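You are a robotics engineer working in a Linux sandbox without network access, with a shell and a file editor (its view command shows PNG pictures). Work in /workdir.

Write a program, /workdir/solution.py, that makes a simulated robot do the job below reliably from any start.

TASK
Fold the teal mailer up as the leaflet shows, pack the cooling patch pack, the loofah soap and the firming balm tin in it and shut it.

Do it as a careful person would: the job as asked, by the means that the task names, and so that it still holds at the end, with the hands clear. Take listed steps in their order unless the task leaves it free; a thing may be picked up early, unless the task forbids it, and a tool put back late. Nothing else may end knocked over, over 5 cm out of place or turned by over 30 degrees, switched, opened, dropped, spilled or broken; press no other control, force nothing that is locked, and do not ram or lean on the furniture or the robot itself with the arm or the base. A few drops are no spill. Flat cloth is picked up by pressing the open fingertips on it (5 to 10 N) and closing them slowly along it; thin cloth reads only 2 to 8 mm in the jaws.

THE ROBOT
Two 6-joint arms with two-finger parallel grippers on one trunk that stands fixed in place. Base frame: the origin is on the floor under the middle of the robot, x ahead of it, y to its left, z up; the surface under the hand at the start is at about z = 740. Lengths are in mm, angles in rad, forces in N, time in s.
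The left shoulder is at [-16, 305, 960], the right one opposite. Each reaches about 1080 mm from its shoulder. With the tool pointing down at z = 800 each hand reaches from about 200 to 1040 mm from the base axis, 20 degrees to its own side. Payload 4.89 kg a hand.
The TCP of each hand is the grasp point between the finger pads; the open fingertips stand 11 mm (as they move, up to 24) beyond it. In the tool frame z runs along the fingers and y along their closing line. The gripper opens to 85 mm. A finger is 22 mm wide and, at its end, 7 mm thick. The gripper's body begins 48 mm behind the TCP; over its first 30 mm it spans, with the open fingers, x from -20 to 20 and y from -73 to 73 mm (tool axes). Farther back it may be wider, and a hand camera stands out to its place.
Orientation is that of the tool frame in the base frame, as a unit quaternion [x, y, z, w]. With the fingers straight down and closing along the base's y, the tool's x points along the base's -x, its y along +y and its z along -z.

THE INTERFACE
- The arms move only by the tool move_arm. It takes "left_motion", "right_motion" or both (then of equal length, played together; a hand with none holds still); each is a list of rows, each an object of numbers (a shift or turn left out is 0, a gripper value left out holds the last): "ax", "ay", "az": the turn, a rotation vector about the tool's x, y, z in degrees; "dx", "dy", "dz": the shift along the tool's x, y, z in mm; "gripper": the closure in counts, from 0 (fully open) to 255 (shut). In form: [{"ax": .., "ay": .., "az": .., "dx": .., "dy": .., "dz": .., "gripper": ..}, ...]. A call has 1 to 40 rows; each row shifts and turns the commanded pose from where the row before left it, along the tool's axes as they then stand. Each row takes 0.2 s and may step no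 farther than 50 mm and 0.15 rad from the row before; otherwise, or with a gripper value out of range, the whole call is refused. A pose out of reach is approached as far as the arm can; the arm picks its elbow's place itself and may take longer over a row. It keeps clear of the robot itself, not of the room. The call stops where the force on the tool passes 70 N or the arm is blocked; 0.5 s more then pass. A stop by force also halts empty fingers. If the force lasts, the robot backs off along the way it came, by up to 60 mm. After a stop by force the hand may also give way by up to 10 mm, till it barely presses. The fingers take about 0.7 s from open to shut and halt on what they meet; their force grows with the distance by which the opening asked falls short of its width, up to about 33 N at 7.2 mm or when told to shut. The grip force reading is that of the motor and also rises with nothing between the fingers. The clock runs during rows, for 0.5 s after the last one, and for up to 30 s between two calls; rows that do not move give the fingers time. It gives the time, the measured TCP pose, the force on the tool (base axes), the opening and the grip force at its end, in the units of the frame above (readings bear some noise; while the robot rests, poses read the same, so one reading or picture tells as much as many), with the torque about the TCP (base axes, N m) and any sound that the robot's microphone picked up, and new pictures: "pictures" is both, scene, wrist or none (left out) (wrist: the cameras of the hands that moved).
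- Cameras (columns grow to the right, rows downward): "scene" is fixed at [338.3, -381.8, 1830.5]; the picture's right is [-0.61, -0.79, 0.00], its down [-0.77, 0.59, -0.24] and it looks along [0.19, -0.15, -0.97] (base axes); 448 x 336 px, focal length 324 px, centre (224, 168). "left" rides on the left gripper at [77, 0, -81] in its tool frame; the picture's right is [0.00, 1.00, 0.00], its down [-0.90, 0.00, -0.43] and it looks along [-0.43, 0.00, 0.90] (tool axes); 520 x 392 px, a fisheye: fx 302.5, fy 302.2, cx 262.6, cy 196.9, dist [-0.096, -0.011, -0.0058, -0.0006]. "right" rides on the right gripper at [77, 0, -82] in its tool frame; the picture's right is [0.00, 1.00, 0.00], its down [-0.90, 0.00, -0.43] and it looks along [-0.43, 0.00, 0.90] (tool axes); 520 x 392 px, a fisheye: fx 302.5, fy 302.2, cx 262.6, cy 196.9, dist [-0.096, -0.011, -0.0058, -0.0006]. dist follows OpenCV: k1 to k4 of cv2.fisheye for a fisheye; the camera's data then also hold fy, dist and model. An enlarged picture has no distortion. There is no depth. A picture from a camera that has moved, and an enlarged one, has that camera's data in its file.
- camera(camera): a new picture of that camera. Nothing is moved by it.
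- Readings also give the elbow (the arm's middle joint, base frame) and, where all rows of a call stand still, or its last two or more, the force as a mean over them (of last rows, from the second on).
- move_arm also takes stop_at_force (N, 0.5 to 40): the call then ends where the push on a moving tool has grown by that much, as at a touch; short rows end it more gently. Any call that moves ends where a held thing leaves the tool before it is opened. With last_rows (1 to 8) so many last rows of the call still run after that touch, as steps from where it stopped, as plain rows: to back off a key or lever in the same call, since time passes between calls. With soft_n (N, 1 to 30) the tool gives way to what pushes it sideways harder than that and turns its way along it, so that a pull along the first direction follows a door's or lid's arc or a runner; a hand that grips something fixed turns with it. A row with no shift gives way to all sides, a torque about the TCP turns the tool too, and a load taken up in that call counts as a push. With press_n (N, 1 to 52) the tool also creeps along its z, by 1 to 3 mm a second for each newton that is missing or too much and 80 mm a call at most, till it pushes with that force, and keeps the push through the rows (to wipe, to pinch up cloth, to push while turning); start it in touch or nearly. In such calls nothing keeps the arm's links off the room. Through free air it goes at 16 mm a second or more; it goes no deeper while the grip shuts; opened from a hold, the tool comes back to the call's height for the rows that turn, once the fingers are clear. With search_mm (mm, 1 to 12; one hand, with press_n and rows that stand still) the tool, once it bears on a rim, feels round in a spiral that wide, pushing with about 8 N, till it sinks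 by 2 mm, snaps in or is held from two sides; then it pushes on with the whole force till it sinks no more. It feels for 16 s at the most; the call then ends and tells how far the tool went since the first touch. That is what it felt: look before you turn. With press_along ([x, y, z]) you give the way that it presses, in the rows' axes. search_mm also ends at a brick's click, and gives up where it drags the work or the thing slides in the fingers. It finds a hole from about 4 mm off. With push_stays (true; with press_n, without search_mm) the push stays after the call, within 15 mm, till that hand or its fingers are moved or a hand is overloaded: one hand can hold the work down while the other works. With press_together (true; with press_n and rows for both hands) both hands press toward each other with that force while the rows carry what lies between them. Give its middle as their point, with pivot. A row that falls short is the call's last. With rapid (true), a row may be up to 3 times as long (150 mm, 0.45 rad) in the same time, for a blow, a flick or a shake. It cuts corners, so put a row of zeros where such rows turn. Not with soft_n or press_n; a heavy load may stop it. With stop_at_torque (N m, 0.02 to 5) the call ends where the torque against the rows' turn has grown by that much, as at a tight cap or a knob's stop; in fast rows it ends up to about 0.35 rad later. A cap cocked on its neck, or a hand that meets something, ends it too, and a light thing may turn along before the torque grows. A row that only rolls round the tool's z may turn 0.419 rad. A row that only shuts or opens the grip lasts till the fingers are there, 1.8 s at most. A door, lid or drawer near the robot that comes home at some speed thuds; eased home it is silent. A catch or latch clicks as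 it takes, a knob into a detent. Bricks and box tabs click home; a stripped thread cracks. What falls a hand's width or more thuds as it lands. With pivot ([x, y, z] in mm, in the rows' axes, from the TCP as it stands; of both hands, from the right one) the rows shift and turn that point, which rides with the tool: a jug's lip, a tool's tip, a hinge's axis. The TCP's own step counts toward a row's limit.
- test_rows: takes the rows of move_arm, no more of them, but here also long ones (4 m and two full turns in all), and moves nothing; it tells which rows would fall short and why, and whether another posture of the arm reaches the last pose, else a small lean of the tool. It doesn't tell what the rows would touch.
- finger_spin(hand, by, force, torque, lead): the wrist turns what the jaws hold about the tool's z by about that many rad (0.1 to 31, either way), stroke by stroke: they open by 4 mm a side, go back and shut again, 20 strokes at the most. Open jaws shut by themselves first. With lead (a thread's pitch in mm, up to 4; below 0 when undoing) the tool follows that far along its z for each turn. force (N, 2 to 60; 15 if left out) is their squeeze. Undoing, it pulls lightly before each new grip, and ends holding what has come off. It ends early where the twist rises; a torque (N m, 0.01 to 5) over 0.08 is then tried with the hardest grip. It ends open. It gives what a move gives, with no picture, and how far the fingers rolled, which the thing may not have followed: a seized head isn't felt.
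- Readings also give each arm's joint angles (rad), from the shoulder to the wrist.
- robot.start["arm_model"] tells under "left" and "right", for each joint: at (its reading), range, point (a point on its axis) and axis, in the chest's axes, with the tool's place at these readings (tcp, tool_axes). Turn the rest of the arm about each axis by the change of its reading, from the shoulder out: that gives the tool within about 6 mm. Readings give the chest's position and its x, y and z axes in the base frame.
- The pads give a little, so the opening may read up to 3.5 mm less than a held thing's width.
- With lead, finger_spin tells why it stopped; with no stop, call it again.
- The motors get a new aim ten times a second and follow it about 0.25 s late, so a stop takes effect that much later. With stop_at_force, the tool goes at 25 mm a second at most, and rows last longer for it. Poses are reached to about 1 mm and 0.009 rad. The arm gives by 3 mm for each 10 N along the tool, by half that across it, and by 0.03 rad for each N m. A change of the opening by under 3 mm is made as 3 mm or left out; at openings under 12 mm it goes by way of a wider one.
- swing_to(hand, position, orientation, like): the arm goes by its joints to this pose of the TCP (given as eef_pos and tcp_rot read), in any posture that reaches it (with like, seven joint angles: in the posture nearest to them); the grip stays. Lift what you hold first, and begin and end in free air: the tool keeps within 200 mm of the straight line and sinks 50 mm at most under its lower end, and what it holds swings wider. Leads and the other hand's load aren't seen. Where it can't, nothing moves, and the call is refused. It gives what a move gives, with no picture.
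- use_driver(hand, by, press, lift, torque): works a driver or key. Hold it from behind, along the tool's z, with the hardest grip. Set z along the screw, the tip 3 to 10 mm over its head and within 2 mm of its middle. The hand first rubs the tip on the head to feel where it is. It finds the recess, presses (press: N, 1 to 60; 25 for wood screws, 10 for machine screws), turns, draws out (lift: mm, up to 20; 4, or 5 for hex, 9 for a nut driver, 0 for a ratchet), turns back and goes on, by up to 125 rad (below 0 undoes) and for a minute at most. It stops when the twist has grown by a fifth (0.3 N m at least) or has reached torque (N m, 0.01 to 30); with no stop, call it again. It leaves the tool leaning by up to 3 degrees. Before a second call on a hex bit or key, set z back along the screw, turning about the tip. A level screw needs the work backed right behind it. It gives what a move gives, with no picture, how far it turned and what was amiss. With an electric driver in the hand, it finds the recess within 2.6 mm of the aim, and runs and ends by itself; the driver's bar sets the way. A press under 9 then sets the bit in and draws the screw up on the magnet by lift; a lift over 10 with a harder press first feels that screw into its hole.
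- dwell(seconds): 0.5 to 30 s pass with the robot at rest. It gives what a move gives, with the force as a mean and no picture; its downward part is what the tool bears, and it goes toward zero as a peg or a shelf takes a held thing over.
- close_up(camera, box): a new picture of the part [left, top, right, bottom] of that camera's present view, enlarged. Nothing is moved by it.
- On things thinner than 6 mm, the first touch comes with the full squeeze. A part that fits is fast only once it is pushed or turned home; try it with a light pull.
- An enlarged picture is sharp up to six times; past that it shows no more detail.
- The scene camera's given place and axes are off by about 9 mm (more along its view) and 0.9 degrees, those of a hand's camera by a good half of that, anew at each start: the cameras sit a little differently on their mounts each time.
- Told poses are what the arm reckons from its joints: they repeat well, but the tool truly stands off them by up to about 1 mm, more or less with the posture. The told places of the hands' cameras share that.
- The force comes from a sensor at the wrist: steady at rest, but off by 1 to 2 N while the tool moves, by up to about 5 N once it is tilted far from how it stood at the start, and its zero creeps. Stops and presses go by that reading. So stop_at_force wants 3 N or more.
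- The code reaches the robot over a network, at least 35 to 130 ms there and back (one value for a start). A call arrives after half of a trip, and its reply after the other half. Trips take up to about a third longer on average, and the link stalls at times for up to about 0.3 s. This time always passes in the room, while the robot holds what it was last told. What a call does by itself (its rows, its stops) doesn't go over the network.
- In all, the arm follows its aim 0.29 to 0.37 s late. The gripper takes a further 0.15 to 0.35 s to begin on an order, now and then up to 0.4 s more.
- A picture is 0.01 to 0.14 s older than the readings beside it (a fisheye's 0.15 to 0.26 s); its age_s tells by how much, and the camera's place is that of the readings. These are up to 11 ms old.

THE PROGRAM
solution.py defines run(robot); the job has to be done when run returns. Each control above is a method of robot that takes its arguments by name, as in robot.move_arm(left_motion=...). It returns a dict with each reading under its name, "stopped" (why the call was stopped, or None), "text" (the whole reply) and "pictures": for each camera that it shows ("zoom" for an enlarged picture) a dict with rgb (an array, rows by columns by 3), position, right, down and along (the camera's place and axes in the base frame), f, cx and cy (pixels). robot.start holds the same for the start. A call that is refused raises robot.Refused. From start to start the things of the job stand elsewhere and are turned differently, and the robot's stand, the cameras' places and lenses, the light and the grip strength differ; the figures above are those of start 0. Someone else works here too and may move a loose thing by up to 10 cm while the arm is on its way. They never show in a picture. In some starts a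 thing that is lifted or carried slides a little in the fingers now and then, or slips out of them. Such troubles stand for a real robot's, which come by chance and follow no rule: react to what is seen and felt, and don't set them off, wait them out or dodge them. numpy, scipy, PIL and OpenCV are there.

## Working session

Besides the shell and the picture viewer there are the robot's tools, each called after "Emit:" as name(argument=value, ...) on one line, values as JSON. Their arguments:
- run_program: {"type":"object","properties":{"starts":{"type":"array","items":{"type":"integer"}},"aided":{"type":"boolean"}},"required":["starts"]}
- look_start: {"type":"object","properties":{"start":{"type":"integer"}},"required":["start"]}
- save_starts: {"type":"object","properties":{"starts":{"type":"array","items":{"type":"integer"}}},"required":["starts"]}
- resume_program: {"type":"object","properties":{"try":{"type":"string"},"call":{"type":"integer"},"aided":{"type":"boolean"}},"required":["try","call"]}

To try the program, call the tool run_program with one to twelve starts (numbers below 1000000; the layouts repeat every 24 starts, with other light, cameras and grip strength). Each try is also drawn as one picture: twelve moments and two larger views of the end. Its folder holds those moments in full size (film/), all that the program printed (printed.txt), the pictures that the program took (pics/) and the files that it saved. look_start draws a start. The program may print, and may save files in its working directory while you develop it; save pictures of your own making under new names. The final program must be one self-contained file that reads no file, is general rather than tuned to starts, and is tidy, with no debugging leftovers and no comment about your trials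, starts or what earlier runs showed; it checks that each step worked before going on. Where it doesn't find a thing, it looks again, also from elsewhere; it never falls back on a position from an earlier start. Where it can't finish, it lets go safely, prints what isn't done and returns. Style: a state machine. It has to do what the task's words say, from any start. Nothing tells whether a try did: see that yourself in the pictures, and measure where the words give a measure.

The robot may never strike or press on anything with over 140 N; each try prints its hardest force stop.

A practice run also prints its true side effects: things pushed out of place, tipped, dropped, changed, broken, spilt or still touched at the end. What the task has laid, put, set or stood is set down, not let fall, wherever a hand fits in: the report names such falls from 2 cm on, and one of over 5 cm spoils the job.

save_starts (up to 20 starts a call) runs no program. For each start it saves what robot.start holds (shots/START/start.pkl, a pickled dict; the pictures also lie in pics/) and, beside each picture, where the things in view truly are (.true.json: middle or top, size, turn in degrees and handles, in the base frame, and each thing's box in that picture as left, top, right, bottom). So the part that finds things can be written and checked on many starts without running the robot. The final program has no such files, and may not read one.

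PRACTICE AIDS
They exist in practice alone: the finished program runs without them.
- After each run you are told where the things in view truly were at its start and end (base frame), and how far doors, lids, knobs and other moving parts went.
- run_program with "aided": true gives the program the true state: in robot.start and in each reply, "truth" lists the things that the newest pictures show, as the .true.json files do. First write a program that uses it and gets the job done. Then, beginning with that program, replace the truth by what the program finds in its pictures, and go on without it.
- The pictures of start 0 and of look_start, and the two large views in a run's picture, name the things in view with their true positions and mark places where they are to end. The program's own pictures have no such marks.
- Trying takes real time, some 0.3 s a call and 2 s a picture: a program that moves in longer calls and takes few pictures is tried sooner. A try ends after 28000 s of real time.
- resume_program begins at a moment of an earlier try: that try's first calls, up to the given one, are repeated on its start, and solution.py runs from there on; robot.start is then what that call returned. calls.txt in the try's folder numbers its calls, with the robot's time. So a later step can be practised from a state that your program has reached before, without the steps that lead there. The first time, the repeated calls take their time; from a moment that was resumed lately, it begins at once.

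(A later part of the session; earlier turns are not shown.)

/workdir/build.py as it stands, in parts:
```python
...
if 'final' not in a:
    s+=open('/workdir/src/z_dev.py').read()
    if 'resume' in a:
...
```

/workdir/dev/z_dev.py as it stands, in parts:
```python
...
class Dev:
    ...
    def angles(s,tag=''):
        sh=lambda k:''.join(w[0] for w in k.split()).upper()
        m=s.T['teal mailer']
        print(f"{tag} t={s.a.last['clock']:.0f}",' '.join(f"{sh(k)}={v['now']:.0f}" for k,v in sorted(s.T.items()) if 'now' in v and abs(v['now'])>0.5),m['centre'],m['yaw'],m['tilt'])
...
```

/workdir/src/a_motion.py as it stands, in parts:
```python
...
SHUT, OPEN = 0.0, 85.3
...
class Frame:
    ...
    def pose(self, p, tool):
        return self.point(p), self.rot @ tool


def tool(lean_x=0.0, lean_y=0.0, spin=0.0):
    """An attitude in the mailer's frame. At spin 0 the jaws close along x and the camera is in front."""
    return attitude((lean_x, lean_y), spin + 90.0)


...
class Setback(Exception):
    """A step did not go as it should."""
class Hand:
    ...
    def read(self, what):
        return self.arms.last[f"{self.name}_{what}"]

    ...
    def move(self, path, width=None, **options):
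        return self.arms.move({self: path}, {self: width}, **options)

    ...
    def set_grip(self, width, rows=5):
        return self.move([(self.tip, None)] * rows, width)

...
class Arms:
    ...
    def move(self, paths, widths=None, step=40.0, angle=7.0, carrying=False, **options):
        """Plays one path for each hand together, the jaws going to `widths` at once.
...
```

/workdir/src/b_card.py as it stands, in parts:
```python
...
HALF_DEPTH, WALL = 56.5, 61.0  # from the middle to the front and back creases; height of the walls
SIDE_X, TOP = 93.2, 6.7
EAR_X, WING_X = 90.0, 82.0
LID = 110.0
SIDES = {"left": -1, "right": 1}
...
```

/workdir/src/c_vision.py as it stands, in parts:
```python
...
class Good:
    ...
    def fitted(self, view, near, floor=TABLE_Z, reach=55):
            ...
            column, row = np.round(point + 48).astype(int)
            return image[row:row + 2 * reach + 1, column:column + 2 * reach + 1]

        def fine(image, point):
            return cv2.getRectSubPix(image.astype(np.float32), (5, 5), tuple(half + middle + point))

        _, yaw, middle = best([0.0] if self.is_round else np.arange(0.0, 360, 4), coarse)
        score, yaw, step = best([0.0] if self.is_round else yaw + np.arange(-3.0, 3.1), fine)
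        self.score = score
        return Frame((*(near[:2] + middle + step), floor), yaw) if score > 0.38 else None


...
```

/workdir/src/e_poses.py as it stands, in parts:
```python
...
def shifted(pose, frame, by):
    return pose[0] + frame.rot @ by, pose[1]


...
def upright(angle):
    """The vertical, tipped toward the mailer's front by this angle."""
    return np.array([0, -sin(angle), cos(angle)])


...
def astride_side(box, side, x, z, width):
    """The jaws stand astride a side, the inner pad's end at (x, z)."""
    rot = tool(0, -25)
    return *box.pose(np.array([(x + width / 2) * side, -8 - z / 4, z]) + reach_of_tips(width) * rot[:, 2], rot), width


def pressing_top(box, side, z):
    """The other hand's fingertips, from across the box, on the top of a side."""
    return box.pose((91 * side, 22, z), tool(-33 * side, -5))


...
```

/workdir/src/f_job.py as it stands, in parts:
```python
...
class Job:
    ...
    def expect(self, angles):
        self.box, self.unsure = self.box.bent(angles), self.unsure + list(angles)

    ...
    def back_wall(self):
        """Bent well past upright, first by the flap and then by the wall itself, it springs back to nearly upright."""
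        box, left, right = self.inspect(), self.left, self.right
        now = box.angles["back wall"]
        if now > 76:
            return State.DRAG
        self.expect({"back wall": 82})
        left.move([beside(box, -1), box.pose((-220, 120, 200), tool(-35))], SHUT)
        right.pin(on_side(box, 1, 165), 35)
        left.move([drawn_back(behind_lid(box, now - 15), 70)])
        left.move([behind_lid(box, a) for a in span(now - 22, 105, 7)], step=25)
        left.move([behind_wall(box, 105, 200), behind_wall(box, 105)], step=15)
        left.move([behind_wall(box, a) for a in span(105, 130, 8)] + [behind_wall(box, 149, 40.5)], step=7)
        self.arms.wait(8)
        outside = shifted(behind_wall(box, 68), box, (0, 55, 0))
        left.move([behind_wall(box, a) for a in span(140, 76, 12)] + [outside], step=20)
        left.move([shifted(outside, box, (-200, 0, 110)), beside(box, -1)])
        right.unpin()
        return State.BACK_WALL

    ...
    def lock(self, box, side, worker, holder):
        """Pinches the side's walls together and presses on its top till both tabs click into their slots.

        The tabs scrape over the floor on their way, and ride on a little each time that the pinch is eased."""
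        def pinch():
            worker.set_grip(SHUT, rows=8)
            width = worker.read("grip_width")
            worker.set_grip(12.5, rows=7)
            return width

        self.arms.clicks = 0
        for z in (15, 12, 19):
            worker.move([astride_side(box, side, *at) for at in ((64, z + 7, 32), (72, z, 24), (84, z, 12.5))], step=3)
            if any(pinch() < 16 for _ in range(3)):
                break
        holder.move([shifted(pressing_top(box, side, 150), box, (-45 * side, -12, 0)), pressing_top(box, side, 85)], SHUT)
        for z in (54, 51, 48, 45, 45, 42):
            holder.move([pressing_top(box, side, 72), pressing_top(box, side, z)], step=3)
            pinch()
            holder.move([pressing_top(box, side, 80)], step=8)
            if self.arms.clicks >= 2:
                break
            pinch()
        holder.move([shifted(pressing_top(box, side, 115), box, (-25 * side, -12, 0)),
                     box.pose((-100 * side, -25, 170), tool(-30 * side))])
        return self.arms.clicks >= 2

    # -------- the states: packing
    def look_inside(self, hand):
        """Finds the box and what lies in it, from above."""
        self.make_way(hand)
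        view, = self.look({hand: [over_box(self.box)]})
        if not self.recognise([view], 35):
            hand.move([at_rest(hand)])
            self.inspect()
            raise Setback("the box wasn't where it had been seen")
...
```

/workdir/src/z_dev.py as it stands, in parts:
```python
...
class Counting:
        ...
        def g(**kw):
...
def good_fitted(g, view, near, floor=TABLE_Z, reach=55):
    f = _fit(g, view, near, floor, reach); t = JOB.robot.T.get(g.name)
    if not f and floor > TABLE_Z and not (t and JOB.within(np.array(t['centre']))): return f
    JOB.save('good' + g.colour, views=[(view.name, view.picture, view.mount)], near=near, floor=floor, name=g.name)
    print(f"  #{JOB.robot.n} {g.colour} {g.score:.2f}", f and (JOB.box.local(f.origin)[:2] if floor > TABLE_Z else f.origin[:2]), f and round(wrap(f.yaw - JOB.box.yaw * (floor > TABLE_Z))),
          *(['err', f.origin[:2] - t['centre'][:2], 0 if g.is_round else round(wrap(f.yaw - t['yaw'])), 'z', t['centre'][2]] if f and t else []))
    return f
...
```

```bash
cd /workdir && grep -n "SIDES" -A4 runs/053_start45/log.txt | cut -c1-220 | head -40; grep -n "SIDES" -B1 -A1 runs/053_start46/log.txt | cut -c1-220 | head -4; ls runs/053_start45 runs/053_start45/film | head -70 | tr '\n' ' '
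```

```text
49:#136 t=348 SIDES
50-  lock False 3 3 3 3 3 3 3 3 3 3 3 3 3
51:#193 t=501 SIDES
52-  #196 see at [632.6 -61.9] -65.7 n=354 0.94 err [0.1 0.6] 0.3 FW77/77 BW80/81 LFE86/82 LBE82/77 LOW-4/0 LWT4/1 LIW5/0 RFE88/81 RBE86/64 ROW-6/0 RWT12/0
53-   #205 STOP stopped in row 14 (right hand): the held thing left the tool; the commanded pose is now the measured one
54-   #210 STOP stopped in row 9 (right hand): the held thing left the tool; the commanded pose is now the measured one
55-   #225 TXT heard: click, click
--
57:#229 t=594 SIDES
58-  #232 see at [635.7 -63.5] -66.1 n=308 0.90 err [-0.1  0.9] -0.1 FW87/87 BW86/87 LFE85/82 LBE83/77 LOW-4/1 LWT4/1 LIW6/0 RFE83/90 RBE83/90 ROW90/90 RWT90/88 RIW90/91
59-   #241 STOP stopped in row 14 (left hand): the held thing left the tool; the commanded pose is now the measured one
60-   #249 TXT heard: click, click
61-  lock True 9 10**
62:#255 t=661 SIDES
63-  #258 see at [639.8 -59.6] -66.1 n=299 0.82 err [-0.   0.9] -0.1 FW88/89 BW87/89 LFE85/90 LBE84/90 LOW90/90 LWT90/94 LIW90/86 RFE83/90 RBE83/90 ROW89/90 RWT90/88 RIW90/91
64-#258 t=665 PACK
65-  #261 see at [639.8 -58.6] -66.2 n=56 0.66 err [-0.9  1.3] -0.2
66-  #264 purple 0.71 [ 971.8 -376.3] 0 err [0.8 0.7] 0 z 749.0
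47-  #134 see at [652.7 -71.7] -69.6 n=329 0.91 err [-1.3  0.2] -0.6 FW78/81 BW79/81 LFE85/78 LBE82/78 RFE79/82 RBE80/80 RIW4/0
48:#134 t=329 SIDES
49-   #143 STOP stopped in row 14 (right hand): the held thing left the tool; the commanded pose is now the measured one
--
runs/053_start45: cal_010.pkl cal_051.pkl calls.txt film film.png goodblue_012.pkl goodblue_014.pkl goodblue_298.pkl goodblue_309.pkl goodblue_316.pkl goodblue_327.pkl goodblue_343.pkl goodpurple_012.pkl goodpurple_264.pkl goodpurple_276.pkl goodpurple_287.pkl goodpurple_294.pkl goodpurple_309.pkl goodpurple_316.pkl goodpurple_327.pkl goodpurple_343.pkl goodyellow_012.pkl goodyellow_319.pkl goodyellow_330.pkl goodyellow_332.pkl goodyellow_343.pkl log.txt memory.txt pics printed.txt rec_054.pkl rec_067.pkl rec_079.pkl rec_094.pkl rec_104.pkl rec_120.pkl rec_136.pkl rec_196.pkl rec_232.pkl rec_258.pkl rec_261.pkl rec_273.pkl rec_287.pkl rec_294.pkl rec_309.pkl rec_316.pkl rec_327.pkl rec_343.pkl rec_346.pkl rec_358.pkl rec_370.pkl rec_385.pkl rec_400.pkl solution.py  runs/053_start45/film: 00_0s.png 01_33s.png 02_58s.png 03_97s.png 04_155s.png 05_233s.png 06_292s.png 07_401s.png 08_564s.png 09_735s.png 10_819s.png 11_956s.png 
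```

```bash
cd /workdir && python3 - <<'EOF'
p='src/f_job.py'; s=open(p).read()
s=s.replace('''            if any(pinch() < 16 for _ in range(3)):
                break
        holder.move([shifted(pressing_top(box, side, 150)''','''            if any(pinch() < 16 for _ in range(3)):
                break
        if worker.read("grip_width") < 16 and pinch() < 6:
            raise Setback("the side's walls aren't in the jaws")
        holder.move([shifted(pressing_top(box, side, 150)''') if False else s
old=s[s.index("        def pinch():"):s.index("    # -------- the states: packing")]
new='''        def pinch():
            worker.set_grip(SHUT, rows=8)
            width = worker.read("grip_width")
            worker.set_grip(12.5, rows=7)
            if width < 6:
                raise Setback("the side's walls aren't in the jaws")
            return width

        self.arms.clicks = 0
        for z in (15, 12, 19):
            worker.move([astride_side(box, side, *at) for at in ((64, z + 7, 32), (72, z, 24), (84, z, 12.5))], step=3)
            if any(pinch() < 16 for _ in range(3)):
                break
        holder.move([shifted(pressing_top(box, side, 150), box, (-45 * side, -12, 0)), pressing_top(box, side, 85)], SHUT)
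        for z in (54, 51, 48, 45, 45, 42):
            holder.move([pressing_top(box, side, 72), pressing_top(box, side, z)], step=3)
            pinch()
            holder.move([pressing_top(box, side, 80)], step=8)
            if self.arms.clicks >= 2:
                worker.set_grip(20)
                holder.move([pressing_top(box, side, height) for height in (72, 53, 52, 52, 52, 52, 80)], step=4)
                break
            pinch()
        holder.move([shifted(pressing_top(box, side, 115), box, (-25 * side, -12, 0)),
                     box.pose((-100 * side, -25, 170), tool(-30 * side))])
        return self.arms.clicks >= 2

'''
s=s.replace(old,new)
s=s.replace('''self.expect({"back wall": 82})''','''self.expect({"back wall": 82, "lid": box.angles["lid"]})''')
s=s.replace('''"""Bent well past upright, first by the flap and then by the wall itself, it springs back to nearly upright."""''',
 '''"""The finger raises it by the flap, slides down to it and bends it so far that it springs back to upright."""''')
open(p,'w').write(s)
p='src/c_vision.py'; s=open(p).read(); s=s.replace("        self.score = score\n",""); open(p,'w').write(s)
p='src/b_card.py'; s=open(p).read(); s=s.replace("SIDE_X, TOP = 93.2, 6.7\nEAR_X, WING_X = 90.0, 82.0\n","SIDE_X, EAR_X, WING_X = 93.2, 90.0, 82.0   # from the middle to the creases of the sides, the ears and the wings\n"); open(p,'w').write(s)
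p='src/z_dev.py'; s=open(p).read(); s=s.replace(" {g.score:.2f}\"","\""); open(p,'w').write(s)
EOF
grep -n "\bTOP\b" src/*.py; python3 -m pyflakes --version; ./build.py; cat sum.py
```

```text
1753 lines
#!/usr/bin/env python3
"""sum.py RUN [-v]: one line of states per start, then the setbacks"""
import sys,glob,re,itertools,collections
for d in sorted(glob.glob(f'/workdir/runs/{sys.argv[1]}_start*')):
    try: L=open(d+'/log.txt').read().split('\n')
    except OSError: print(d,'no log'); continue
    st=[(m[3],int(m[1]),int(m[2])) for l in L if (m:=re.match(r'#(\d+) t=(\d+) (\w+)',l))]
    print(d.split('/')[-1],' '.join(f"{k[:5].lower()}{len(g)}@{g[0][1]}" for k,g in ((k,list(g)) for k,g in itertools.groupby(st,key=lambda x:x[0]))),'t',st[-1][2])
    last='';seen=collections.Counter()
    for l in L:
        if m:=re.search(r'#(\d+)',l): last=m[1]
        if l.startswith(('Setback','Not done')) or '  lock ' in l or 'REJECTED' in l or 'FORCE' in l and '-v' in sys.argv:
            key=re.sub(r'[\d.]+','',l); seen[key]+=1
            if seen[key]<3 or 'lock' in l: print('    ',last,l.replace('Setback while trying to ','')[:130])
python3.13: No module named pyflakes
```

Emit:
run_program(starts=[25,29,30,31,34,35,36,37,40,43,47,51], aided=true)

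```text
start 25: the program ran to its end; ended at 849 s after 361 calls; force stops 0; side effects: none; picture: runs/056_start25/film.png
truly, at the start (base frame, mm): teal mailer middle [770.0, -36.0, 741.0], turned -39.0 degrees; cooling patch pack middle [673.0, 277.0, 749.0], turned 142.0 degrees; teal mailer inside top [772.0, -33.0, 743.0], turned -39.0 degrees; loofah soap middle [496.0, 221.0, 750.0], turned -152.0 degrees; firming balm tin middle [1045.0, -287.0, 749.0], turned -103.0 degrees; teal mailer left inner wall middle [621.0, 84.0, 741.0], turned to 0.0 degrees (shut 90.0, open 0.0); teal mailer front wall middle [715.0, -104.0, 741.0], turned to 0.0 degrees (shut 90.0, open 0.0); teal mailer left front ear middle [627.0, -31.0, 741.0], turned to -0.0 degrees (shut 90.0, open 0.0); teal mailer left wall top middle [647.0, 63.0, 741.0], turned to 0.0 degrees (shut 90.0, open 0.0); teal mailer left back ear middle [734.0, 102.0, 741.0], turned to 0.0 degrees (shut 90.0, open 0.0); teal mailer left lid wing middle [798.0, 164.0, 741.0], turned to 0.0 degrees (shut 90.0, open 0.0); teal mailer left outer wall middle [673.0, 42.0, 741.0], turned to -0.0 degrees (shut 90.0, open 0.0); teal mailer right front ear middle [805.0, -175.0, 741.0], turned to -0.0 degrees (shut 90.0, open 0.0); wiring chart middle [839.0, 457.0, 873.0], turned 135.0 degrees; teal mailer right outer wall middle [866.0, -114.0, 741.0], turned to -0.0 degrees (shut 90.0, open 0.0); teal mailer back wall middle [825.0, 31.0, 741.0], turned to -0.0 degrees (shut 90.0, open 0.0)
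truly, at the end (base frame, mm): teal mailer right wall top middle [721.0, -32.0, 802.0], turned to 93.5 degrees (shut 90.0, open 0.0); teal mailer left wall top middle [655.0, 136.0, 802.0], turned to 93.4 degrees (shut 90.0, open 0.0); teal mailer right lid wing middle [719.0, -23.0, 779.0], turned to 91.1 degrees (shut 90.0, open 0.0); teal mailer left lid wing middle [659.0, 129.0, 779.0], turned to 89.0 degrees (shut 90.0, open 0.0); teal mailer right outer wall middle [723.0, -35.0, 772.0], turned to 89.6 degrees (shut 90.0, open 0.0); teal mailer left outer wall middle [654.0, 139.0, 772.0], turned to 89.6 degrees (shut 90.0, open 0.0); teal mailer right inner wall middle [720.0, -28.0, 772.0], turned to 85.8 degrees (shut 90.0, open 0.0); teal mailer left inner wall middle [656.0, 133.0, 772.0], turned to 85.9 degrees (shut 90.0, open 0.0); teal mailer lid middle [689.0, 53.0, 801.0], turned to 91.0 degrees (shut 90.0, open 0.0); teal mailer tuck flap middle [638.0, 33.0, 773.0], turned to 88.5 degrees (shut 90.0, open 0.0); teal mailer front wall middle [635.0, 31.0, 772.0], turned to 89.3 degrees (shut 90.0, open 0.0); teal mailer back wall middle [741.0, 73.0, 772.0], turned to 90.5 degrees (shut 90.0, open 0.0); wiring chart middle [839.0, 457.0, 873.0], turned 135.0 degrees
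truly, parts that move: teal mailer left inner wall turns from 90 (shut) to 0 (open) degrees: 0 at the start, 0 to 106.5 on the way, 85.9 at the end; teal mailer front wall turns from 90 (shut) to 0 (open) degrees: 0 at the start, -3.2 to 139.5 on the way, 89.3 at the end; teal mailer left front ear turns from 90 (shut) to 0 (open) degrees: -0 at the start, -9.6 to 139 on the way, 89.5 at the end; teal mailer left wall top turns from 90 (shut) to 0 (open) degrees: 0 at the start, 0 to 98.9 on the way, 93.4 at the end; teal mailer left back ear turns from 90 (shut) to 0 (open) degrees: 0 at the start, -8.7 to 135.7 on the way, 89.5 at the end; teal mailer left lid wing turns from 90 (shut) to 0 (open) degrees: 0 at the start, -1.5 to 153 on the way, 89 at the end; teal mailer left outer wall turns from 90 (shut) to 0 (open) degrees: -0 at the start, -0 to 90.4 on the way, 89.6 at the end; teal mailer right front ear turns from 90 (shut) to 0 (open) degrees: -0 at the start, -9.6 to 139.5 on the way, 89.5 at the end
The mailer is folded, packed and shut.

start 29: the program ran to its end; ended at 726 s after 341 calls; force stops 0; side effects: none; picture: runs/056_start29/film.png
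truly, at the start (base frame, mm): teal mailer middle [716.0, -102.0, 741.0], turned -31.0 degrees; cooling patch pack middle [667.0, 309.0, 749.0], turned 125.0 degrees; teal mailer inside top [718.0, -99.0, 743.0], turned -31.0 degrees; loofah soap middle [408.0, 146.0, 750.0], turned -165.0 degrees; firming balm tin middle [907.0, -301.0, 749.0], turned -60.0 degrees; teal mailer front wall middle [671.0, -176.0, 741.0], turned to 0.0 degrees (shut 90.0, open 0.0); teal mailer left lid wing middle [716.0, 100.0, 741.0], turned to 0.0 degrees (shut 90.0, open 0.0); wiring chart middle [768.0, 457.0, 873.0], turned 135.0 degrees; teal mailer right front ear middle [770.0, -235.0, 741.0], turned to -0.0 degrees (shut 90.0, open 0.0); teal mailer left back ear middle [662.0, 30.0, 741.0], turned to 0.0 degrees (shut 90.0, open 0.0); teal mailer left inner wall middle [552.0, -4.0, 741.0], turned to 0.0 degrees (shut 90.0, open 0.0); teal mailer left front ear middle [574.0, -116.0, 741.0], turned to -0.0 degrees (shut 90.0, open 0.0); teal mailer left wall top middle [581.0, -21.0, 741.0], turned to 0.0 degrees (shut 90.0, open 0.0); teal mailer left outer wall middle [610.0, -38.0, 741.0], turned to -0.0 degrees (shut 90.0, open 0.0); teal mailer right outer wall middle [822.0, -166.0, 741.0], turned to -0.0 degrees (shut 90.0, open 0.0); teal mailer right wall top middle [851.0, -184.0, 741.0], turned to 0.0 degrees (shut 90.0, open 0.0)
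truly, at the end (base frame, mm): teal mailer left wall top middle [637.0, 81.0, 802.0], turned to 93.6 degrees (shut 90.0, open 0.0); teal mailer right wall top middle [698.0, -89.0, 803.0], turned to 83.0 degrees (shut 90.0, open 0.0); teal mailer left lid wing middle [640.0, 74.0, 778.0], turned to 89.7 degrees (shut 90.0, open 0.0); teal mailer right lid wing middle [696.0, -81.0, 778.0], turned to 89.3 degrees (shut 90.0, open 0.0); teal mailer left outer wall middle [635.0, 84.0, 772.0], turned to 89.6 degrees (shut 90.0, open 0.0); teal mailer left inner wall middle [638.0, 77.0, 772.0], turned to 85.7 degrees (shut 90.0, open 0.0); teal mailer right inner wall middle [697.0, -85.0, 773.0], turned to 96.2 degrees (shut 90.0, open 0.0); teal mailer right outer wall middle [699.0, -92.0, 772.0], turned to 89.6 degrees (shut 90.0, open 0.0); teal mailer lid middle [668.0, -4.0, 800.0], turned to 91.2 degrees (shut 90.0, open 0.0); teal mailer front wall middle [614.0, -23.0, 772.0], turned to 89.2 degrees (shut 90.0, open 0.0); teal mailer tuck flap middle [617.0, -22.0, 771.0], turned to 88.4 degrees (shut 90.0, open 0.0); teal mailer back wall middle [720.0, 15.0, 772.0], turned to 91.1 degrees (shut 90.0, open 0.0); wiring chart middle [768.0, 457.0, 873.0], turned 135.0 degrees
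truly, parts that move: teal mailer front wall turns from 90 (shut) to 0 (open) degrees: 0 at the start, -3.1 to 140 on the way, 89.2 at the end; teal mailer left lid wing turns from 90 (shut) to 0 (open) degrees: 0 at the start, -1.4 to 155.9 on the way, 89.7 at the end; teal mailer right front ear turns from 90 (shut) to 0 (open) degrees: -0 at the start, -10.7 to 140.3 on the way, 89.5 at the end; teal mailer left back ear turns from 90 (shut) to 0 (open) degrees: 0 at the start, -14.9 to 135.7 on the way, 89.5 at the end; teal mailer left inner wall turns from 90 (shut) to 0 (open) degrees: 0 at the start, 0 to 108.6 on the way, 85.7 at the end; teal mailer left front ear turns from 90 (shut) to 0 (open) degrees: -0 at the start, -10.7 to 141 on the way, 89.5 at the end; teal mailer left wall top turns from 90 (shut) to 0 (open) degrees: 0 at the start, 0 to 99.3 on the way, 93.6 at the end; teal mailer left outer wall turns from 90 (shut) to 0 (open) degrees: -0 at the start, -0.2 to 90.4 on the way, 89.6 at the end
The mailer is folded, packed and shut.

start 30: the program ran to its end; ended at 751 s after 330 calls; force stops 0; side effects: none; picture: runs/056_start30/film.png
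truly, at the start (base frame, mm): teal mailer middle [433.0, -486.0, 741.0], turned -82.0 degrees; cooling patch pack middle [690.0, -102.0, 749.0], turned -7.0 degrees; teal mailer inside top [437.0, -485.0, 743.0], turned -82.0 degrees; loofah soap middle [647.0, -301.0, 750.0], turned -37.0 degrees; firming balm tin middle [466.0, -779.0, 749.0], turned -27.0 degrees; teal mailer front wall middle [347.0, -498.0, 741.0], turned to 0.0 degrees (shut 90.0, open 0.0); teal mailer left front ear middle [332.0, -384.0, 741.0], turned to -0.0 degrees (shut 90.0, open 0.0); teal mailer left outer wall middle [416.0, -363.0, 741.0], turned to -0.0 degrees (shut 90.0, open 0.0); teal mailer left wall top middle [412.0, -329.0, 741.0], turned to 0.0 degrees (shut 90.0, open 0.0); teal mailer back wall middle [519.0, -474.0, 741.0], turned to -0.0 degrees (shut 90.0, open 0.0); teal mailer right front ear middle [363.0, -611.0, 741.0], turned to -0.0 degrees (shut 90.0, open 0.0); teal mailer left back ear middle [502.0, -361.0, 741.0], turned to 0.0 degrees (shut 90.0, open 0.0); teal mailer right outer wall middle [449.0, -609.0, 741.0], turned to -0.0 degrees (shut 90.0, open 0.0); teal mailer left inner wall middle [407.0, -297.0, 741.0], turned to 0.0 degrees (shut 90.0, open 0.0); teal mailer right wall top middle [454.0, -642.0, 741.0], turned to 0.0 degrees (shut 90.0, open 0.0); teal mailer right back ear middle [533.0, -588.0, 741.0], turned to 0.0 degrees (shut 90.0, open 0.0)
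truly, at the end (base frame, mm): teal mailer left wall top middle [537.0, 12.0, 802.0], turned to 93.7 degrees (shut 90.0, open 0.0); teal mailer right wall top middle [532.0, -169.0, 802.0], turned to 93.5 degrees (shut 90.0, open 0.0); teal mailer left lid wing middle [537.0, 4.0, 778.0], turned to 89.6 degrees (shut 90.0, open 0.0); teal mailer right lid wing middle [533.0, -160.0, 778.0], turned to 91.5 degrees (shut 90.0, open 0.0); teal mailer left outer wall middle [537.0, 15.0, 772.0], turned to 89.6 degrees (shut 90.0, open 0.0); teal mailer right outer wall middle [532.0, -172.0, 772.0], turned to 89.6 degrees (shut 90.0, open 0.0); teal mailer left inner wall middle [537.0, 8.0, 772.0], turned to 85.6 degrees (shut 90.0, open 0.0); teal mailer right inner wall middle [532.0, -165.0, 772.0], turned to 85.8 degrees (shut 90.0, open 0.0); teal mailer lid middle [535.0, -78.0, 800.0], turned to 91.5 degrees (shut 90.0, open 0.0); teal mailer front wall middle [477.0, -77.0, 772.0], turned to 89.3 degrees (shut 90.0, open 0.0); teal mailer tuck flap middle [481.0, -77.0, 771.0], turned to 88.1 degrees (shut 90.0, open 0.0); teal mailer back wall middle [590.0, -80.0, 772.0], turned to 90.9 degrees (shut 90.0, open 0.0); wiring chart middle [866.0, -170.0, 873.0], turned 90.0 degrees
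truly, parts that move: teal mailer front wall turns from 90 (shut) to 0 (open) degrees: 0 at the start, -3.3 to 143.4 on the way, 89.3 at the end; teal mailer left front ear turns from 90 (shut) to 0 (open) degrees: -0 at the start, -19.4 to 134.1 on the way, 89.5 at the end; teal mailer left outer wall turns from 90 (shut) to 0 (open) degrees: -0 at the start, -0 to 90.4 on the way, 89.6 at the end; teal mailer left wall top turns from 90 (shut) to 0 (open) degrees: 0 at the start, 0 to 98.9 on the way, 93.7 at the end; teal mailer back wall turns from 90 (shut) to 0 (open) degrees: -0 at the start, -0.4 to 141.2 on the way, 90.9 at the end; teal mailer right front ear turns from 90 (shut) to 0 (open) degrees: -0 at the start, -19.4 to 139.4 on the way, 89.5 at the end; teal mailer left back ear turns from 90 (shut) to 0 (open) degrees: 0 at the start, -10.7 to 138.9 on the way, 89.5 at the end; teal mailer right outer wall turns from 90 (shut) to 0 (open) degrees: -0 at the start, -0 to 90.4 on the way, 89.6 at the end
The mailer is folded, packed and shut.

start 31: the program ran to its end; ended at 803 s after 354 calls; force stops 0; side effects: none; picture: runs/056_start31/film.png
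truly, at the start (base frame, mm): teal mailer middle [750.0, -44.0, 741.0], turned -28.0 degrees; cooling patch pack middle [482.0, 116.0, 749.0], turned 15.0 degrees; teal mailer inside top [752.0, -40.0, 743.0], turned -28.0 degrees; loofah soap middle [565.0, 183.0, 750.0], turned -149.0 degrees; firming balm tin middle [881.0, -237.0, 749.0], turned -90.0 degrees; teal mailer left inner wall middle [581.0, 45.0, 741.0], turned to 0.0 degrees (shut 90.0, open 0.0); teal mailer left wall top middle [610.0, 30.0, 741.0], turned to 0.0 degrees (shut 90.0, open 0.0); teal mailer left back ear middle [688.0, 86.0, 741.0], turned to 0.0 degrees (shut 90.0, open 0.0); teal mailer left outer wall middle [640.0, 14.0, 741.0], turned to -0.0 degrees (shut 90.0, open 0.0); teal mailer left lid wing middle [738.0, 158.0, 741.0], turned to 0.0 degrees (shut 90.0, open 0.0); teal mailer left front ear middle [609.0, -66.0, 741.0], turned to -0.0 degrees (shut 90.0, open 0.0); teal mailer front wall middle [710.0, -121.0, 741.0], turned to 0.0 degrees (shut 90.0, open 0.0); teal mailer right front ear middle [812.0, -173.0, 741.0], turned to -0.0 degrees (shut 90.0, open 0.0); wiring chart middle [768.0, 457.0, 873.0], turned 135.0 degrees; teal mailer back wall middle [791.0, 34.0, 741.0], turned to -0.0 degrees (shut 90.0, open 0.0); teal mailer lid middle [830.0, 109.0, 741.0], turned to -0.0 degrees (shut 90.0, open 0.0)
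truly, at the end (base frame, mm): teal mailer right wall top middle [694.0, -81.0, 803.0], turned to 85.6 degrees (shut 90.0, open 0.0); teal mailer left wall top middle [640.0, 92.0, 802.0], turned to 93.7 degrees (shut 90.0, open 0.0); teal mailer left lid wing middle [643.0, 84.0, 778.0], turned to 89.6 degrees (shut 90.0, open 0.0); teal mailer right lid wing middle [692.0, -72.0, 778.0], turned to 90.3 degrees (shut 90.0, open 0.0); teal mailer left outer wall middle [639.0, 95.0, 772.0], turned to 89.6 degrees (shut 90.0, open 0.0); teal mailer right outer wall middle [695.0, -84.0, 772.0], turned to 89.6 degrees (shut 90.0, open 0.0); teal mailer right inner wall middle [692.0, -77.0, 773.0], turned to 93.7 degrees (shut 90.0, open 0.0); teal mailer left inner wall middle [641.0, 88.0, 772.0], turned to 85.7 degrees (shut 90.0, open 0.0); teal mailer lid middle [667.0, 6.0, 800.0], turned to 91.3 degrees (shut 90.0, open 0.0); teal mailer front wall middle [612.0, -11.0, 772.0], turned to 89.3 degrees (shut 90.0, open 0.0); teal mailer tuck flap middle [615.0, -10.0, 771.0], turned to 88.2 degrees (shut 90.0, open 0.0); teal mailer back wall middle [720.0, 22.0, 772.0], turned to 91.0 degrees (shut 90.0, open 0.0); wiring chart middle [768.0, 457.0, 873.0], turned 135.0 degrees
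truly, parts that move: teal mailer left inner wall turns from 90 (shut) to 0 (open) degrees: 0 at the start, 0 to 107.5 on the way, 85.7 at the end; teal mailer left wall top turns from 90 (shut) to 0 (open) degrees: 0 at the start, 0 to 98.9 on the way, 93.7 at the end; teal mailer left back ear turns from 90 (shut) to 0 (open) degrees: 0 at the start, -9.4 to 136 on the way, 89.5 at the end; teal mailer left outer wall turns from 90 (shut) to 0 (open) degrees: -0 at the start, -0 to 90.4 on the way, 89.6 at the end; teal mailer left lid wing turns from 90 (shut) to 0 (open) degrees: 0 at the start, -1.5 to 156.2 on the way, 89.6 at the end; teal mailer left front ear turns from 90 (shut) to 0 (open) degrees: -0 at the start, -10.1 to 137.1 on the way, 89.5 at the end; teal mailer front wall turns from 90 (shut) to 0 (open) degrees: 0 at the start, -3.2 to 139.7 on the way, 89.3 at the end; teal mailer right front ear turns from 90 (shut) to 0 (open) degrees: -0 at the start, -10.1 to 141.1 on the way, 89.5 at the end
The mailer is folded, packed and shut.

start 34: the program ran to its end; ended at 747 s after 328 calls; force stops 0; side effects: none; picture: runs/056_start34/film.png
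truly, at the start (base frame, mm): teal mailer middle [748.0, -1.0, 741.0], turned -46.0 degrees; cooling patch pack middle [499.0, 368.0, 749.0], turned 53.0 degrees; teal mailer inside top [750.0, 2.0, 743.0], turned -46.0 degrees; loofah soap middle [519.0, 220.0, 750.0], turned -122.0 degrees; firming balm tin middle [1021.0, -157.0, 749.0], turned -144.0 degrees; teal mailer left inner wall middle [615.0, 137.0, 741.0], turned to 0.0 degrees (shut 90.0, open 0.0); teal mailer left wall top middle [638.0, 113.0, 741.0], turned to 0.0 degrees (shut 90.0, open 0.0); teal mailer front wall middle [685.0, -61.0, 741.0], turned to 0.0 degrees (shut 90.0, open 0.0); teal mailer left front ear middle [606.0, 22.0, 741.0], turned to -0.0 degrees (shut 90.0, open 0.0); teal mailer left back ear middle [730.0, 141.0, 741.0], turned to 0.0 degrees (shut 90.0, open 0.0); teal mailer left outer wall middle [662.0, 88.0, 741.0], turned to -0.0 degrees (shut 90.0, open 0.0); teal mailer left lid wing middle [800.0, 194.0, 741.0], turned to 0.0 degrees (shut 90.0, open 0.0); teal mailer right front ear middle [766.0, -143.0, 741.0], turned to -0.0 degrees (shut 90.0, open 0.0); wiring chart middle [768.0, 528.0, 873.0], turned 135.0 degrees; teal mailer right outer wall middle [834.0, -90.0, 741.0], turned to -0.0 degrees (shut 90.0, open 0.0); teal mailer back wall middle [810.0, 59.0, 741.0], turned to -0.0 degrees (shut 90.0, open 0.0)
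truly, at the end (base frame, mm): teal mailer right wall top middle [726.0, -33.0, 803.0], turned to 90.4 degrees (shut 90.0, open 0.0); teal mailer left wall top middle [662.0, 136.0, 802.0], turned to 91.9 degrees (shut 90.0, open 0.0); teal mailer right lid wing middle [724.0, -25.0, 779.0], turned to 89.0 degrees (shut 90.0, open 0.0); teal mailer left lid wing middle [666.0, 129.0, 779.0], turned to 89.0 degrees (shut 90.0, open 0.0); teal mailer right outer wall middle [727.0, -36.0, 772.0], turned to 89.5 degrees (shut 90.0, open 0.0); teal mailer right inner wall middle [724.0, -29.0, 772.0], turned to 88.9 degrees (shut 90.0, open 0.0); teal mailer left outer wall middle [661.0, 139.0, 772.0], turned to 89.5 degrees (shut 90.0, open 0.0); teal mailer left inner wall middle [664.0, 133.0, 772.0], turned to 87.4 degrees (shut 90.0, open 0.0); teal mailer lid middle [695.0, 52.0, 801.0], turned to 90.9 degrees (shut 90.0, open 0.0); teal mailer tuck flap middle [644.0, 33.0, 773.0], turned to 88.6 degrees (shut 90.0, open 0.0); teal mailer front wall middle [641.0, 32.0, 772.0], turned to 89.3 degrees (shut 90.0, open 0.0); teal mailer back wall middle [747.0, 72.0, 772.0], turned to 90.2 degrees (shut 90.0, open 0.0); wiring chart middle [768.0, 528.0, 873.0], turned 135.0 degrees
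truly, parts that move: teal mailer left inner wall turns from 90 (shut) to 0 (open) degrees: 0 at the start, 0 to 99.4 on the way, 87.4 at the end; teal mailer left wall top turns from 90 (shut) to 0 (open) degrees: 0 at the start, 0 to 98.4 on the way, 91.9 at the end; teal mailer front wall turns from 90 (shut) to 0 (open) degrees: 0 at the start, -3.1 to 142.3 on the way, 89.3 at the end; teal mailer left front ear turns from 90 (shut) to 0 (open) degrees: -0 at the start, -16.4 to 135 on the way, 89.5 at the end; teal mailer left back ear turns from 90 (shut) to 0 (open) degrees: 0 at the start, -12 to 134.8 on the way, 89.5 at the end; teal mailer left outer wall turns from 90 (shut) to 0 (open) degrees: -0 at the start, -0 to 90.4 on the way, 89.5 at the end; teal mailer left lid wing turns from 90 (shut) to 0 (open) degrees: 0 at the start, -1.4 to 152.5 on the way, 89 at the end; teal mailer right front ear turns from 90 (shut) to 0 (open) degrees: -0 at the start, -16.4 to 138.3 on the way, 89.5 at the end
The mailer is folded, packed and shut.

start 35: the program ran to its end; ended at 776 s after 340 calls; force stops 0; side effects: none; picture: runs/056_start35/film.png
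truly, at the start (base frame, mm): teal mailer middle [461.0, -473.0, 741.0], turned -110.0 degrees; cooling patch pack middle [688.0, -303.0, 749.0], turned 27.0 degrees; teal mailer inside top [464.0, -475.0, 743.0], turned -110.0 degrees; loofah soap middle [417.0, -131.0, 750.0], turned 8.0 degrees; firming balm tin middle [496.0, -883.0, 749.0], turned 127.0 degrees; teal mailer front wall middle [379.0, -444.0, 741.0], turned to 0.0 degrees (shut 90.0, open 0.0); teal mailer right front ear middle [341.0, -553.0, 741.0], turned to -0.0 degrees (shut 90.0, open 0.0); teal mailer right outer wall middle [419.0, -590.0, 741.0], turned to -0.0 degrees (shut 90.0, open 0.0); teal mailer left front ear middle [418.0, -336.0, 741.0], turned to -0.0 degrees (shut 90.0, open 0.0); teal mailer right wall top middle [408.0, -622.0, 741.0], turned to 0.0 degrees (shut 90.0, open 0.0); teal mailer back wall middle [543.0, -502.0, 741.0], turned to -0.0 degrees (shut 90.0, open 0.0); teal mailer left outer wall middle [502.0, -356.0, 741.0], turned to -0.0 degrees (shut 90.0, open 0.0); teal mailer left inner wall middle [525.0, -293.0, 741.0], turned to 0.0 degrees (shut 90.0, open 0.0); teal mailer right back ear middle [503.0, -610.0, 741.0], turned to 0.0 degrees (shut 90.0, open 0.0); teal mailer right inner wall middle [397.0, -653.0, 741.0], turned to 0.0 degrees (shut 90.0, open 0.0); teal mailer left wall top middle [514.0, -325.0, 741.0], turned to 0.0 degrees (shut 90.0, open 0.0)
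truly, at the end (base frame, mm): teal mailer right wall top middle [533.0, -181.0, 802.0], turned to 93.5 degrees (shut 90.0, open 0.0); teal mailer left wall top middle [537.0, -1.0, 802.0], turned to 93.8 degrees (shut 90.0, open 0.0); teal mailer right lid wing middle [534.0, -173.0, 778.0], turned to 91.3 degrees (shut 90.0, open 0.0); teal mailer left lid wing middle [537.0, -9.0, 778.0], turned to 89.0 degrees (shut 90.0, open 0.0); teal mailer right outer wall middle [533.0, -185.0, 772.0], turned to 89.6 degrees (shut 90.0, open 0.0); teal mailer left outer wall middle [537.0, 2.0, 772.0], turned to 89.6 degrees (shut 90.0, open 0.0); teal mailer right inner wall middle [533.0, -178.0, 772.0], turned to 85.8 degrees (shut 90.0, open 0.0); teal mailer left inner wall middle [537.0, -5.0, 772.0], turned to 85.6 degrees (shut 90.0, open 0.0); teal mailer lid middle [535.0, -91.0, 800.0], turned to 91.2 degrees (shut 90.0, open 0.0); teal mailer front wall middle [478.0, -90.0, 772.0], turned to 89.2 degrees (shut 90.0, open 0.0); teal mailer tuck flap middle [481.0, -90.0, 771.0], turned to 88.4 degrees (shut 90.0, open 0.0); teal mailer back wall middle [591.0, -92.0, 772.0], turned to 91.2 degrees (shut 90.0, open 0.0); wiring chart middle [866.0, -170.0, 873.0], turned 90.0 degrees
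truly, parts that move: teal mailer front wall turns from 90 (shut) to 0 (open) degrees: 0 at the start, -3.3 to 139.4 on the way, 89.2 at the end; teal mailer right front ear turns from 90 (shut) to 0 (open) degrees: -0 at the start, -9.5 to 142.8 on the way, 89.5 at the end; teal mailer right outer wall turns from 90 (shut) to 0 (open) degrees: -0 at the start, -0 to 90.4 on the way, 89.6 at the end; teal mailer left front ear turns from 90 (shut) to 0 (open) degrees: -0 at the start, -9.5 to 137.6 on the way, 89.5 at the end; teal mailer right wall top turns from 90 (shut) to 0 (open) degrees: 0 at the start, -0.5 to 94.9 on the way, 93.5 at the end; teal mailer back wall turns from 90 (shut) to 0 (open) degrees: -0 at the start, -0.4 to 143.2 on the way, 91.2 at the end; teal mailer left outer wall turns from 90 (shut) to 0 (open) degrees: -0 at the start, -0 to 90.4 on the way, 89.6 at the end; teal mailer left inner wall turns from 90 (shut) to 0 (open) degrees: 0 at the start, 0 to 107.6 on the way, 85.6 at the end
The mailer is folded, packed and shut.

start 36: the program ran to its end; ended at 738 s after 316 calls; force stops 0; side effects: none; picture: runs/056_start36/film.png
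truly, at the start (base frame, mm): teal mailer middle [765.0, -66.0, 741.0], turned -33.0 degrees; cooling patch pack middle [455.0, 241.0, 749.0], turned -4.0 degrees; teal mailer inside top [768.0, -63.0, 743.0], turned -33.0 degrees; loofah soap middle [705.0, 273.0, 750.0], turned -152.0 degrees; firming balm tin middle [936.0, -295.0, 749.0], turned 154.0 degrees; teal mailer left front ear middle [622.0, -77.0, 741.0], turned to -0.0 degrees (shut 90.0, open 0.0); teal mailer front wall middle [719.0, -139.0, 741.0], turned to 0.0 degrees (shut 90.0, open 0.0); teal mailer left outer wall middle [661.0, 0.0, 741.0], turned to -0.0 degrees (shut 90.0, open 0.0); teal mailer left wall top middle [632.0, 19.0, 741.0], turned to 0.0 degrees (shut 90.0, open 0.0); teal mailer left inner wall middle [604.0, 37.0, 741.0], turned to 0.0 degrees (shut 90.0, open 0.0); teal mailer right front ear middle [816.0, -201.0, 741.0], turned to -0.0 degrees (shut 90.0, open 0.0); teal mailer left back ear middle [715.0, 68.0, 741.0], turned to 0.0 degrees (shut 90.0, open 0.0); teal mailer right outer wall middle [870.0, -133.0, 741.0], turned to -0.0 degrees (shut 90.0, open 0.0); teal mailer back wall middle [812.0, 7.0, 741.0], turned to -0.0 degrees (shut 90.0, open 0.0); wiring chart middle [803.0, 422.0, 873.0], turned 135.0 degrees; teal mailer right wall top middle [898.0, -152.0, 741.0], turned to 0.0 degrees (shut 90.0, open 0.0)
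truly, at the end (base frame, mm): teal mailer right wall top middle [697.0, -91.0, 803.0], turned to 81.8 degrees (shut 90.0, open 0.0); teal mailer left wall top middle [644.0, 81.0, 802.0], turned to 93.7 degrees (shut 90.0, open 0.0); teal mailer left lid wing middle [647.0, 73.0, 778.0], turned to 91.5 degrees (shut 90.0, open 0.0); teal mailer right lid wing middle [695.0, -84.0, 778.0], turned to 89.1 degrees (shut 90.0, open 0.0); teal mailer left outer wall middle [643.0, 84.0, 772.0], turned to 89.6 degrees (shut 90.0, open 0.0); teal mailer right inner wall middle [695.0, -88.0, 773.0], turned to 97.4 degrees (shut 90.0, open 0.0); teal mailer right outer wall middle [697.0, -95.0, 772.0], turned to 89.6 degrees (shut 90.0, open 0.0); teal mailer left inner wall middle [645.0, 78.0, 772.0], turned to 85.6 degrees (shut 90.0, open 0.0); teal mailer lid middle [671.0, -5.0, 800.0], turned to 91.2 degrees (shut 90.0, open 0.0); teal mailer front wall middle [616.0, -22.0, 772.0], turned to 89.2 degrees (shut 90.0, open 0.0); teal mailer tuck flap middle [619.0, -21.0, 771.0], turned to 88.3 degrees (shut 90.0, open 0.0); teal mailer back wall middle [724.0, 11.0, 772.0], turned to 91.1 degrees (shut 90.0, open 0.0); wiring chart middle [803.0, 422.0, 873.0], turned 135.0 degrees
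truly, parts that move: teal mailer left front ear turns from 90 (shut) to 0 (open) degrees: -0 at the start, -13.2 to 139.8 on the way, 89.5 at the end; teal mailer front wall turns from 90 (shut) to 0 (open) degrees: 0 at the start, -3.3 to 141.2 on the way, 89.2 at the end; teal mailer left outer wall turns from 90 (shut) to 0 (open) degrees: -0 at the start, -0 to 90.4 on the way, 89.6 at the end; teal mailer left wall top turns from 90 (shut) to 0 (open) degrees: 0 at the start, 0 to 98.8 on the way, 93.7 at the end; teal mailer left inner wall turns from 90 (shut) to 0 (open) degrees: 0 at the start, 0 to 107.9 on the way, 85.6 at the end; teal mailer right front ear turns from 90 (shut) to 0 (open) degrees: -0 at the start, -13.2 to 139.1 on the way, 89.5 at the end; teal mailer left back ear turns from 90 (shut) to 0 (open) degrees: 0 at the start, -13.2 to 138.1 on the way, 89.5 at the end; teal mailer right outer wall turns from 90 (shut) to 0 (open) degrees: -0 at the start, -0 to 90.4 on the way, 89.6 at the end
The mailer is folded, packed and shut.

start 37: the program ran to its end; ended at 796 s after 343 calls; force stops 0; side effects: none; picture: runs/056_start37/film.png
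truly, at the start (base frame, mm): teal mailer middle [424.0, -511.0, 741.0], turned -86.0 degrees; cooling patch pack middle [495.0, -95.0, 749.0], turned -27.0 degrees; teal mailer inside top [428.0, -511.0, 743.0], turned -86.0 degrees; loofah soap middle [635.0, -227.0, 750.0], turned -107.0 degrees; firming balm tin middle [524.0, -818.0, 749.0], turned 52.0 degrees; teal mailer front wall middle [338.0, -518.0, 741.0], turned to -0.0 degrees (shut 90.0, open 0.0); teal mailer left front ear middle [330.0, -403.0, 741.0], turned to -0.0 degrees (shut 90.0, open 0.0); teal mailer left outer wall middle [415.0, -388.0, 741.0], turned to -0.0 degrees (shut 90.0, open 0.0); teal mailer right front ear middle [348.0, -632.0, 741.0], turned to -0.0 degrees (shut 90.0, open 0.0); teal mailer back wall middle [511.0, -504.0, 741.0], turned to -0.0 degrees (shut 90.0, open 0.0); teal mailer right outer wall middle [434.0, -635.0, 741.0], turned to -0.0 degrees (shut 90.0, open 0.0); teal mailer left wall top middle [412.0, -354.0, 741.0], turned to 0.0 degrees (shut 90.0, open 0.0); teal mailer left back ear middle [501.0, -390.0, 741.0], turned to 0.0 degrees (shut 90.0, open 0.0); teal mailer right wall top middle [437.0, -669.0, 741.0], turned to 0.0 degrees (shut 90.0, open 0.0); teal mailer left inner wall middle [409.0, -321.0, 741.0], turned to 0.0 degrees (shut 90.0, open 0.0); teal mailer right back ear middle [519.0, -619.0, 741.0], turned to 0.0 degrees (shut 90.0, open 0.0)
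truly, at the end (base frame, mm): teal mailer left wall top middle [539.0, 16.0, 802.0], turned to 93.7 degrees (shut 90.0, open 0.0); teal mailer right wall top middle [535.0, -165.0, 802.0], turned to 93.6 degrees (shut 90.0, open 0.0); teal mailer left lid wing middle [539.0, 8.0, 778.0], turned to 89.2 degrees (shut 90.0, open 0.0); teal mailer right lid wing middle [536.0, -156.0, 778.0], turned to 91.4 degrees (shut 90.0, open 0.0); teal mailer left outer wall middle [539.0, 19.0, 772.0], turned to 89.6 degrees (shut 90.0, open 0.0); teal mailer right outer wall middle [535.0, -168.0, 772.0], turned to 89.6 degrees (shut 90.0, open 0.0); teal mailer left inner wall middle [538.0, 12.0, 772.0], turned to 85.6 degrees (shut 90.0, open 0.0); teal mailer right inner wall middle [535.0, -161.0, 772.0], turned to 85.7 degrees (shut 90.0, open 0.0); teal mailer lid middle [537.0, -74.0, 800.0], turned to 91.3 degrees (shut 90.0, open 0.0); teal mailer front wall middle [480.0, -73.0, 772.0], turned to 89.3 degrees (shut 90.0, open 0.0); teal mailer tuck flap middle [483.0, -73.0, 771.0], turned to 88.3 degrees (shut 90.0, open 0.0); teal mailer back wall middle [593.0, -76.0, 772.0], turned to 91.1 degrees (shut 90.0, open 0.0); wiring chart middle [866.0, -170.0, 873.0], turned 90.0 degrees
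truly, parts that move: teal mailer front wall turns from 90 (shut) to 0 (open) degrees: -0 at the start, -3.4 to 140.7 on the way, 89.3 at the end; teal mailer left front ear turns from 90 (shut) to 0 (open) degrees: -0 at the start, -12.2 to 136.6 on the way, 89.5 at the end; teal mailer left outer wall turns from 90 (shut) to 0 (open) degrees: -0 at the start, -0 to 90.4 on the way, 89.6 at the end; teal mailer right front ear turns from 90 (shut) to 0 (open) degrees: -0 at the start, -12.2 to 141.5 on the way, 89.5 at the end; teal mailer back wall turns from 90 (shut) to 0 (open) degrees: -0 at the start, -0.5 to 142.3 on the way, 91.1 at the end; teal mailer right outer wall turns from 90 (shut) to 0 (open) degrees: -0 at the start, -0 to 90.4 on the way, 89.6 at the end; teal mailer left wall top turns from 90 (shut) to 0 (open) degrees: 0 at the start, 0 to 98.5 on the way, 93.7 at the end; teal mailer left back ear turns from 90 (shut) to 0 (open) degrees: 0 at the start, -12.9 to 137.1 on the way, 89.5 at the end
The mailer is folded, packed and shut.

start 40: the program ran to its end; ended at 826 s after 353 calls; force stops 0; side effects: none; picture: runs/056_start40/film.png
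truly, at the start (base frame, mm): teal mailer middle [422.0, -469.0, 741.0], turned -105.0 degrees; cooling patch pack middle [651.0, -184.0, 749.0], turned 11.0 degrees; teal mailer inside top [426.0, -470.0, 743.0], turned -105.0 degrees; loofah soap middle [595.0, -306.0, 750.0], turned 142.0 degrees; firming balm tin middle [567.0, -816.0, 749.0], turned -162.0 degrees; teal mailer front wall middle [339.0, -446.0, 741.0], turned to 0.0 degrees (shut 90.0, open 0.0); teal mailer back wall middle [507.0, -492.0, 741.0], turned to -0.0 degrees (shut 90.0, open 0.0); teal mailer right outer wall middle [390.0, -589.0, 741.0], turned to -0.0 degrees (shut 90.0, open 0.0); teal mailer left outer wall middle [455.0, -349.0, 741.0], turned to -0.0 degrees (shut 90.0, open 0.0); teal mailer right front ear middle [310.0, -557.0, 741.0], turned to -0.0 degrees (shut 90.0, open 0.0); teal mailer left front ear middle [370.0, -336.0, 741.0], turned to -0.0 degrees (shut 90.0, open 0.0); teal mailer right back ear middle [475.0, -602.0, 741.0], turned to 0.0 degrees (shut 90.0, open 0.0); teal mailer right wall top middle [381.0, -621.0, 741.0], turned to 0.0 degrees (shut 90.0, open 0.0); teal mailer left back ear middle [535.0, -381.0, 741.0], turned to 0.0 degrees (shut 90.0, open 0.0); teal mailer left wall top middle [464.0, -317.0, 741.0], turned to 0.0 degrees (shut 90.0, open 0.0); teal mailer left inner wall middle [473.0, -285.0, 741.0], turned to 0.0 degrees (shut 90.0, open 0.0)
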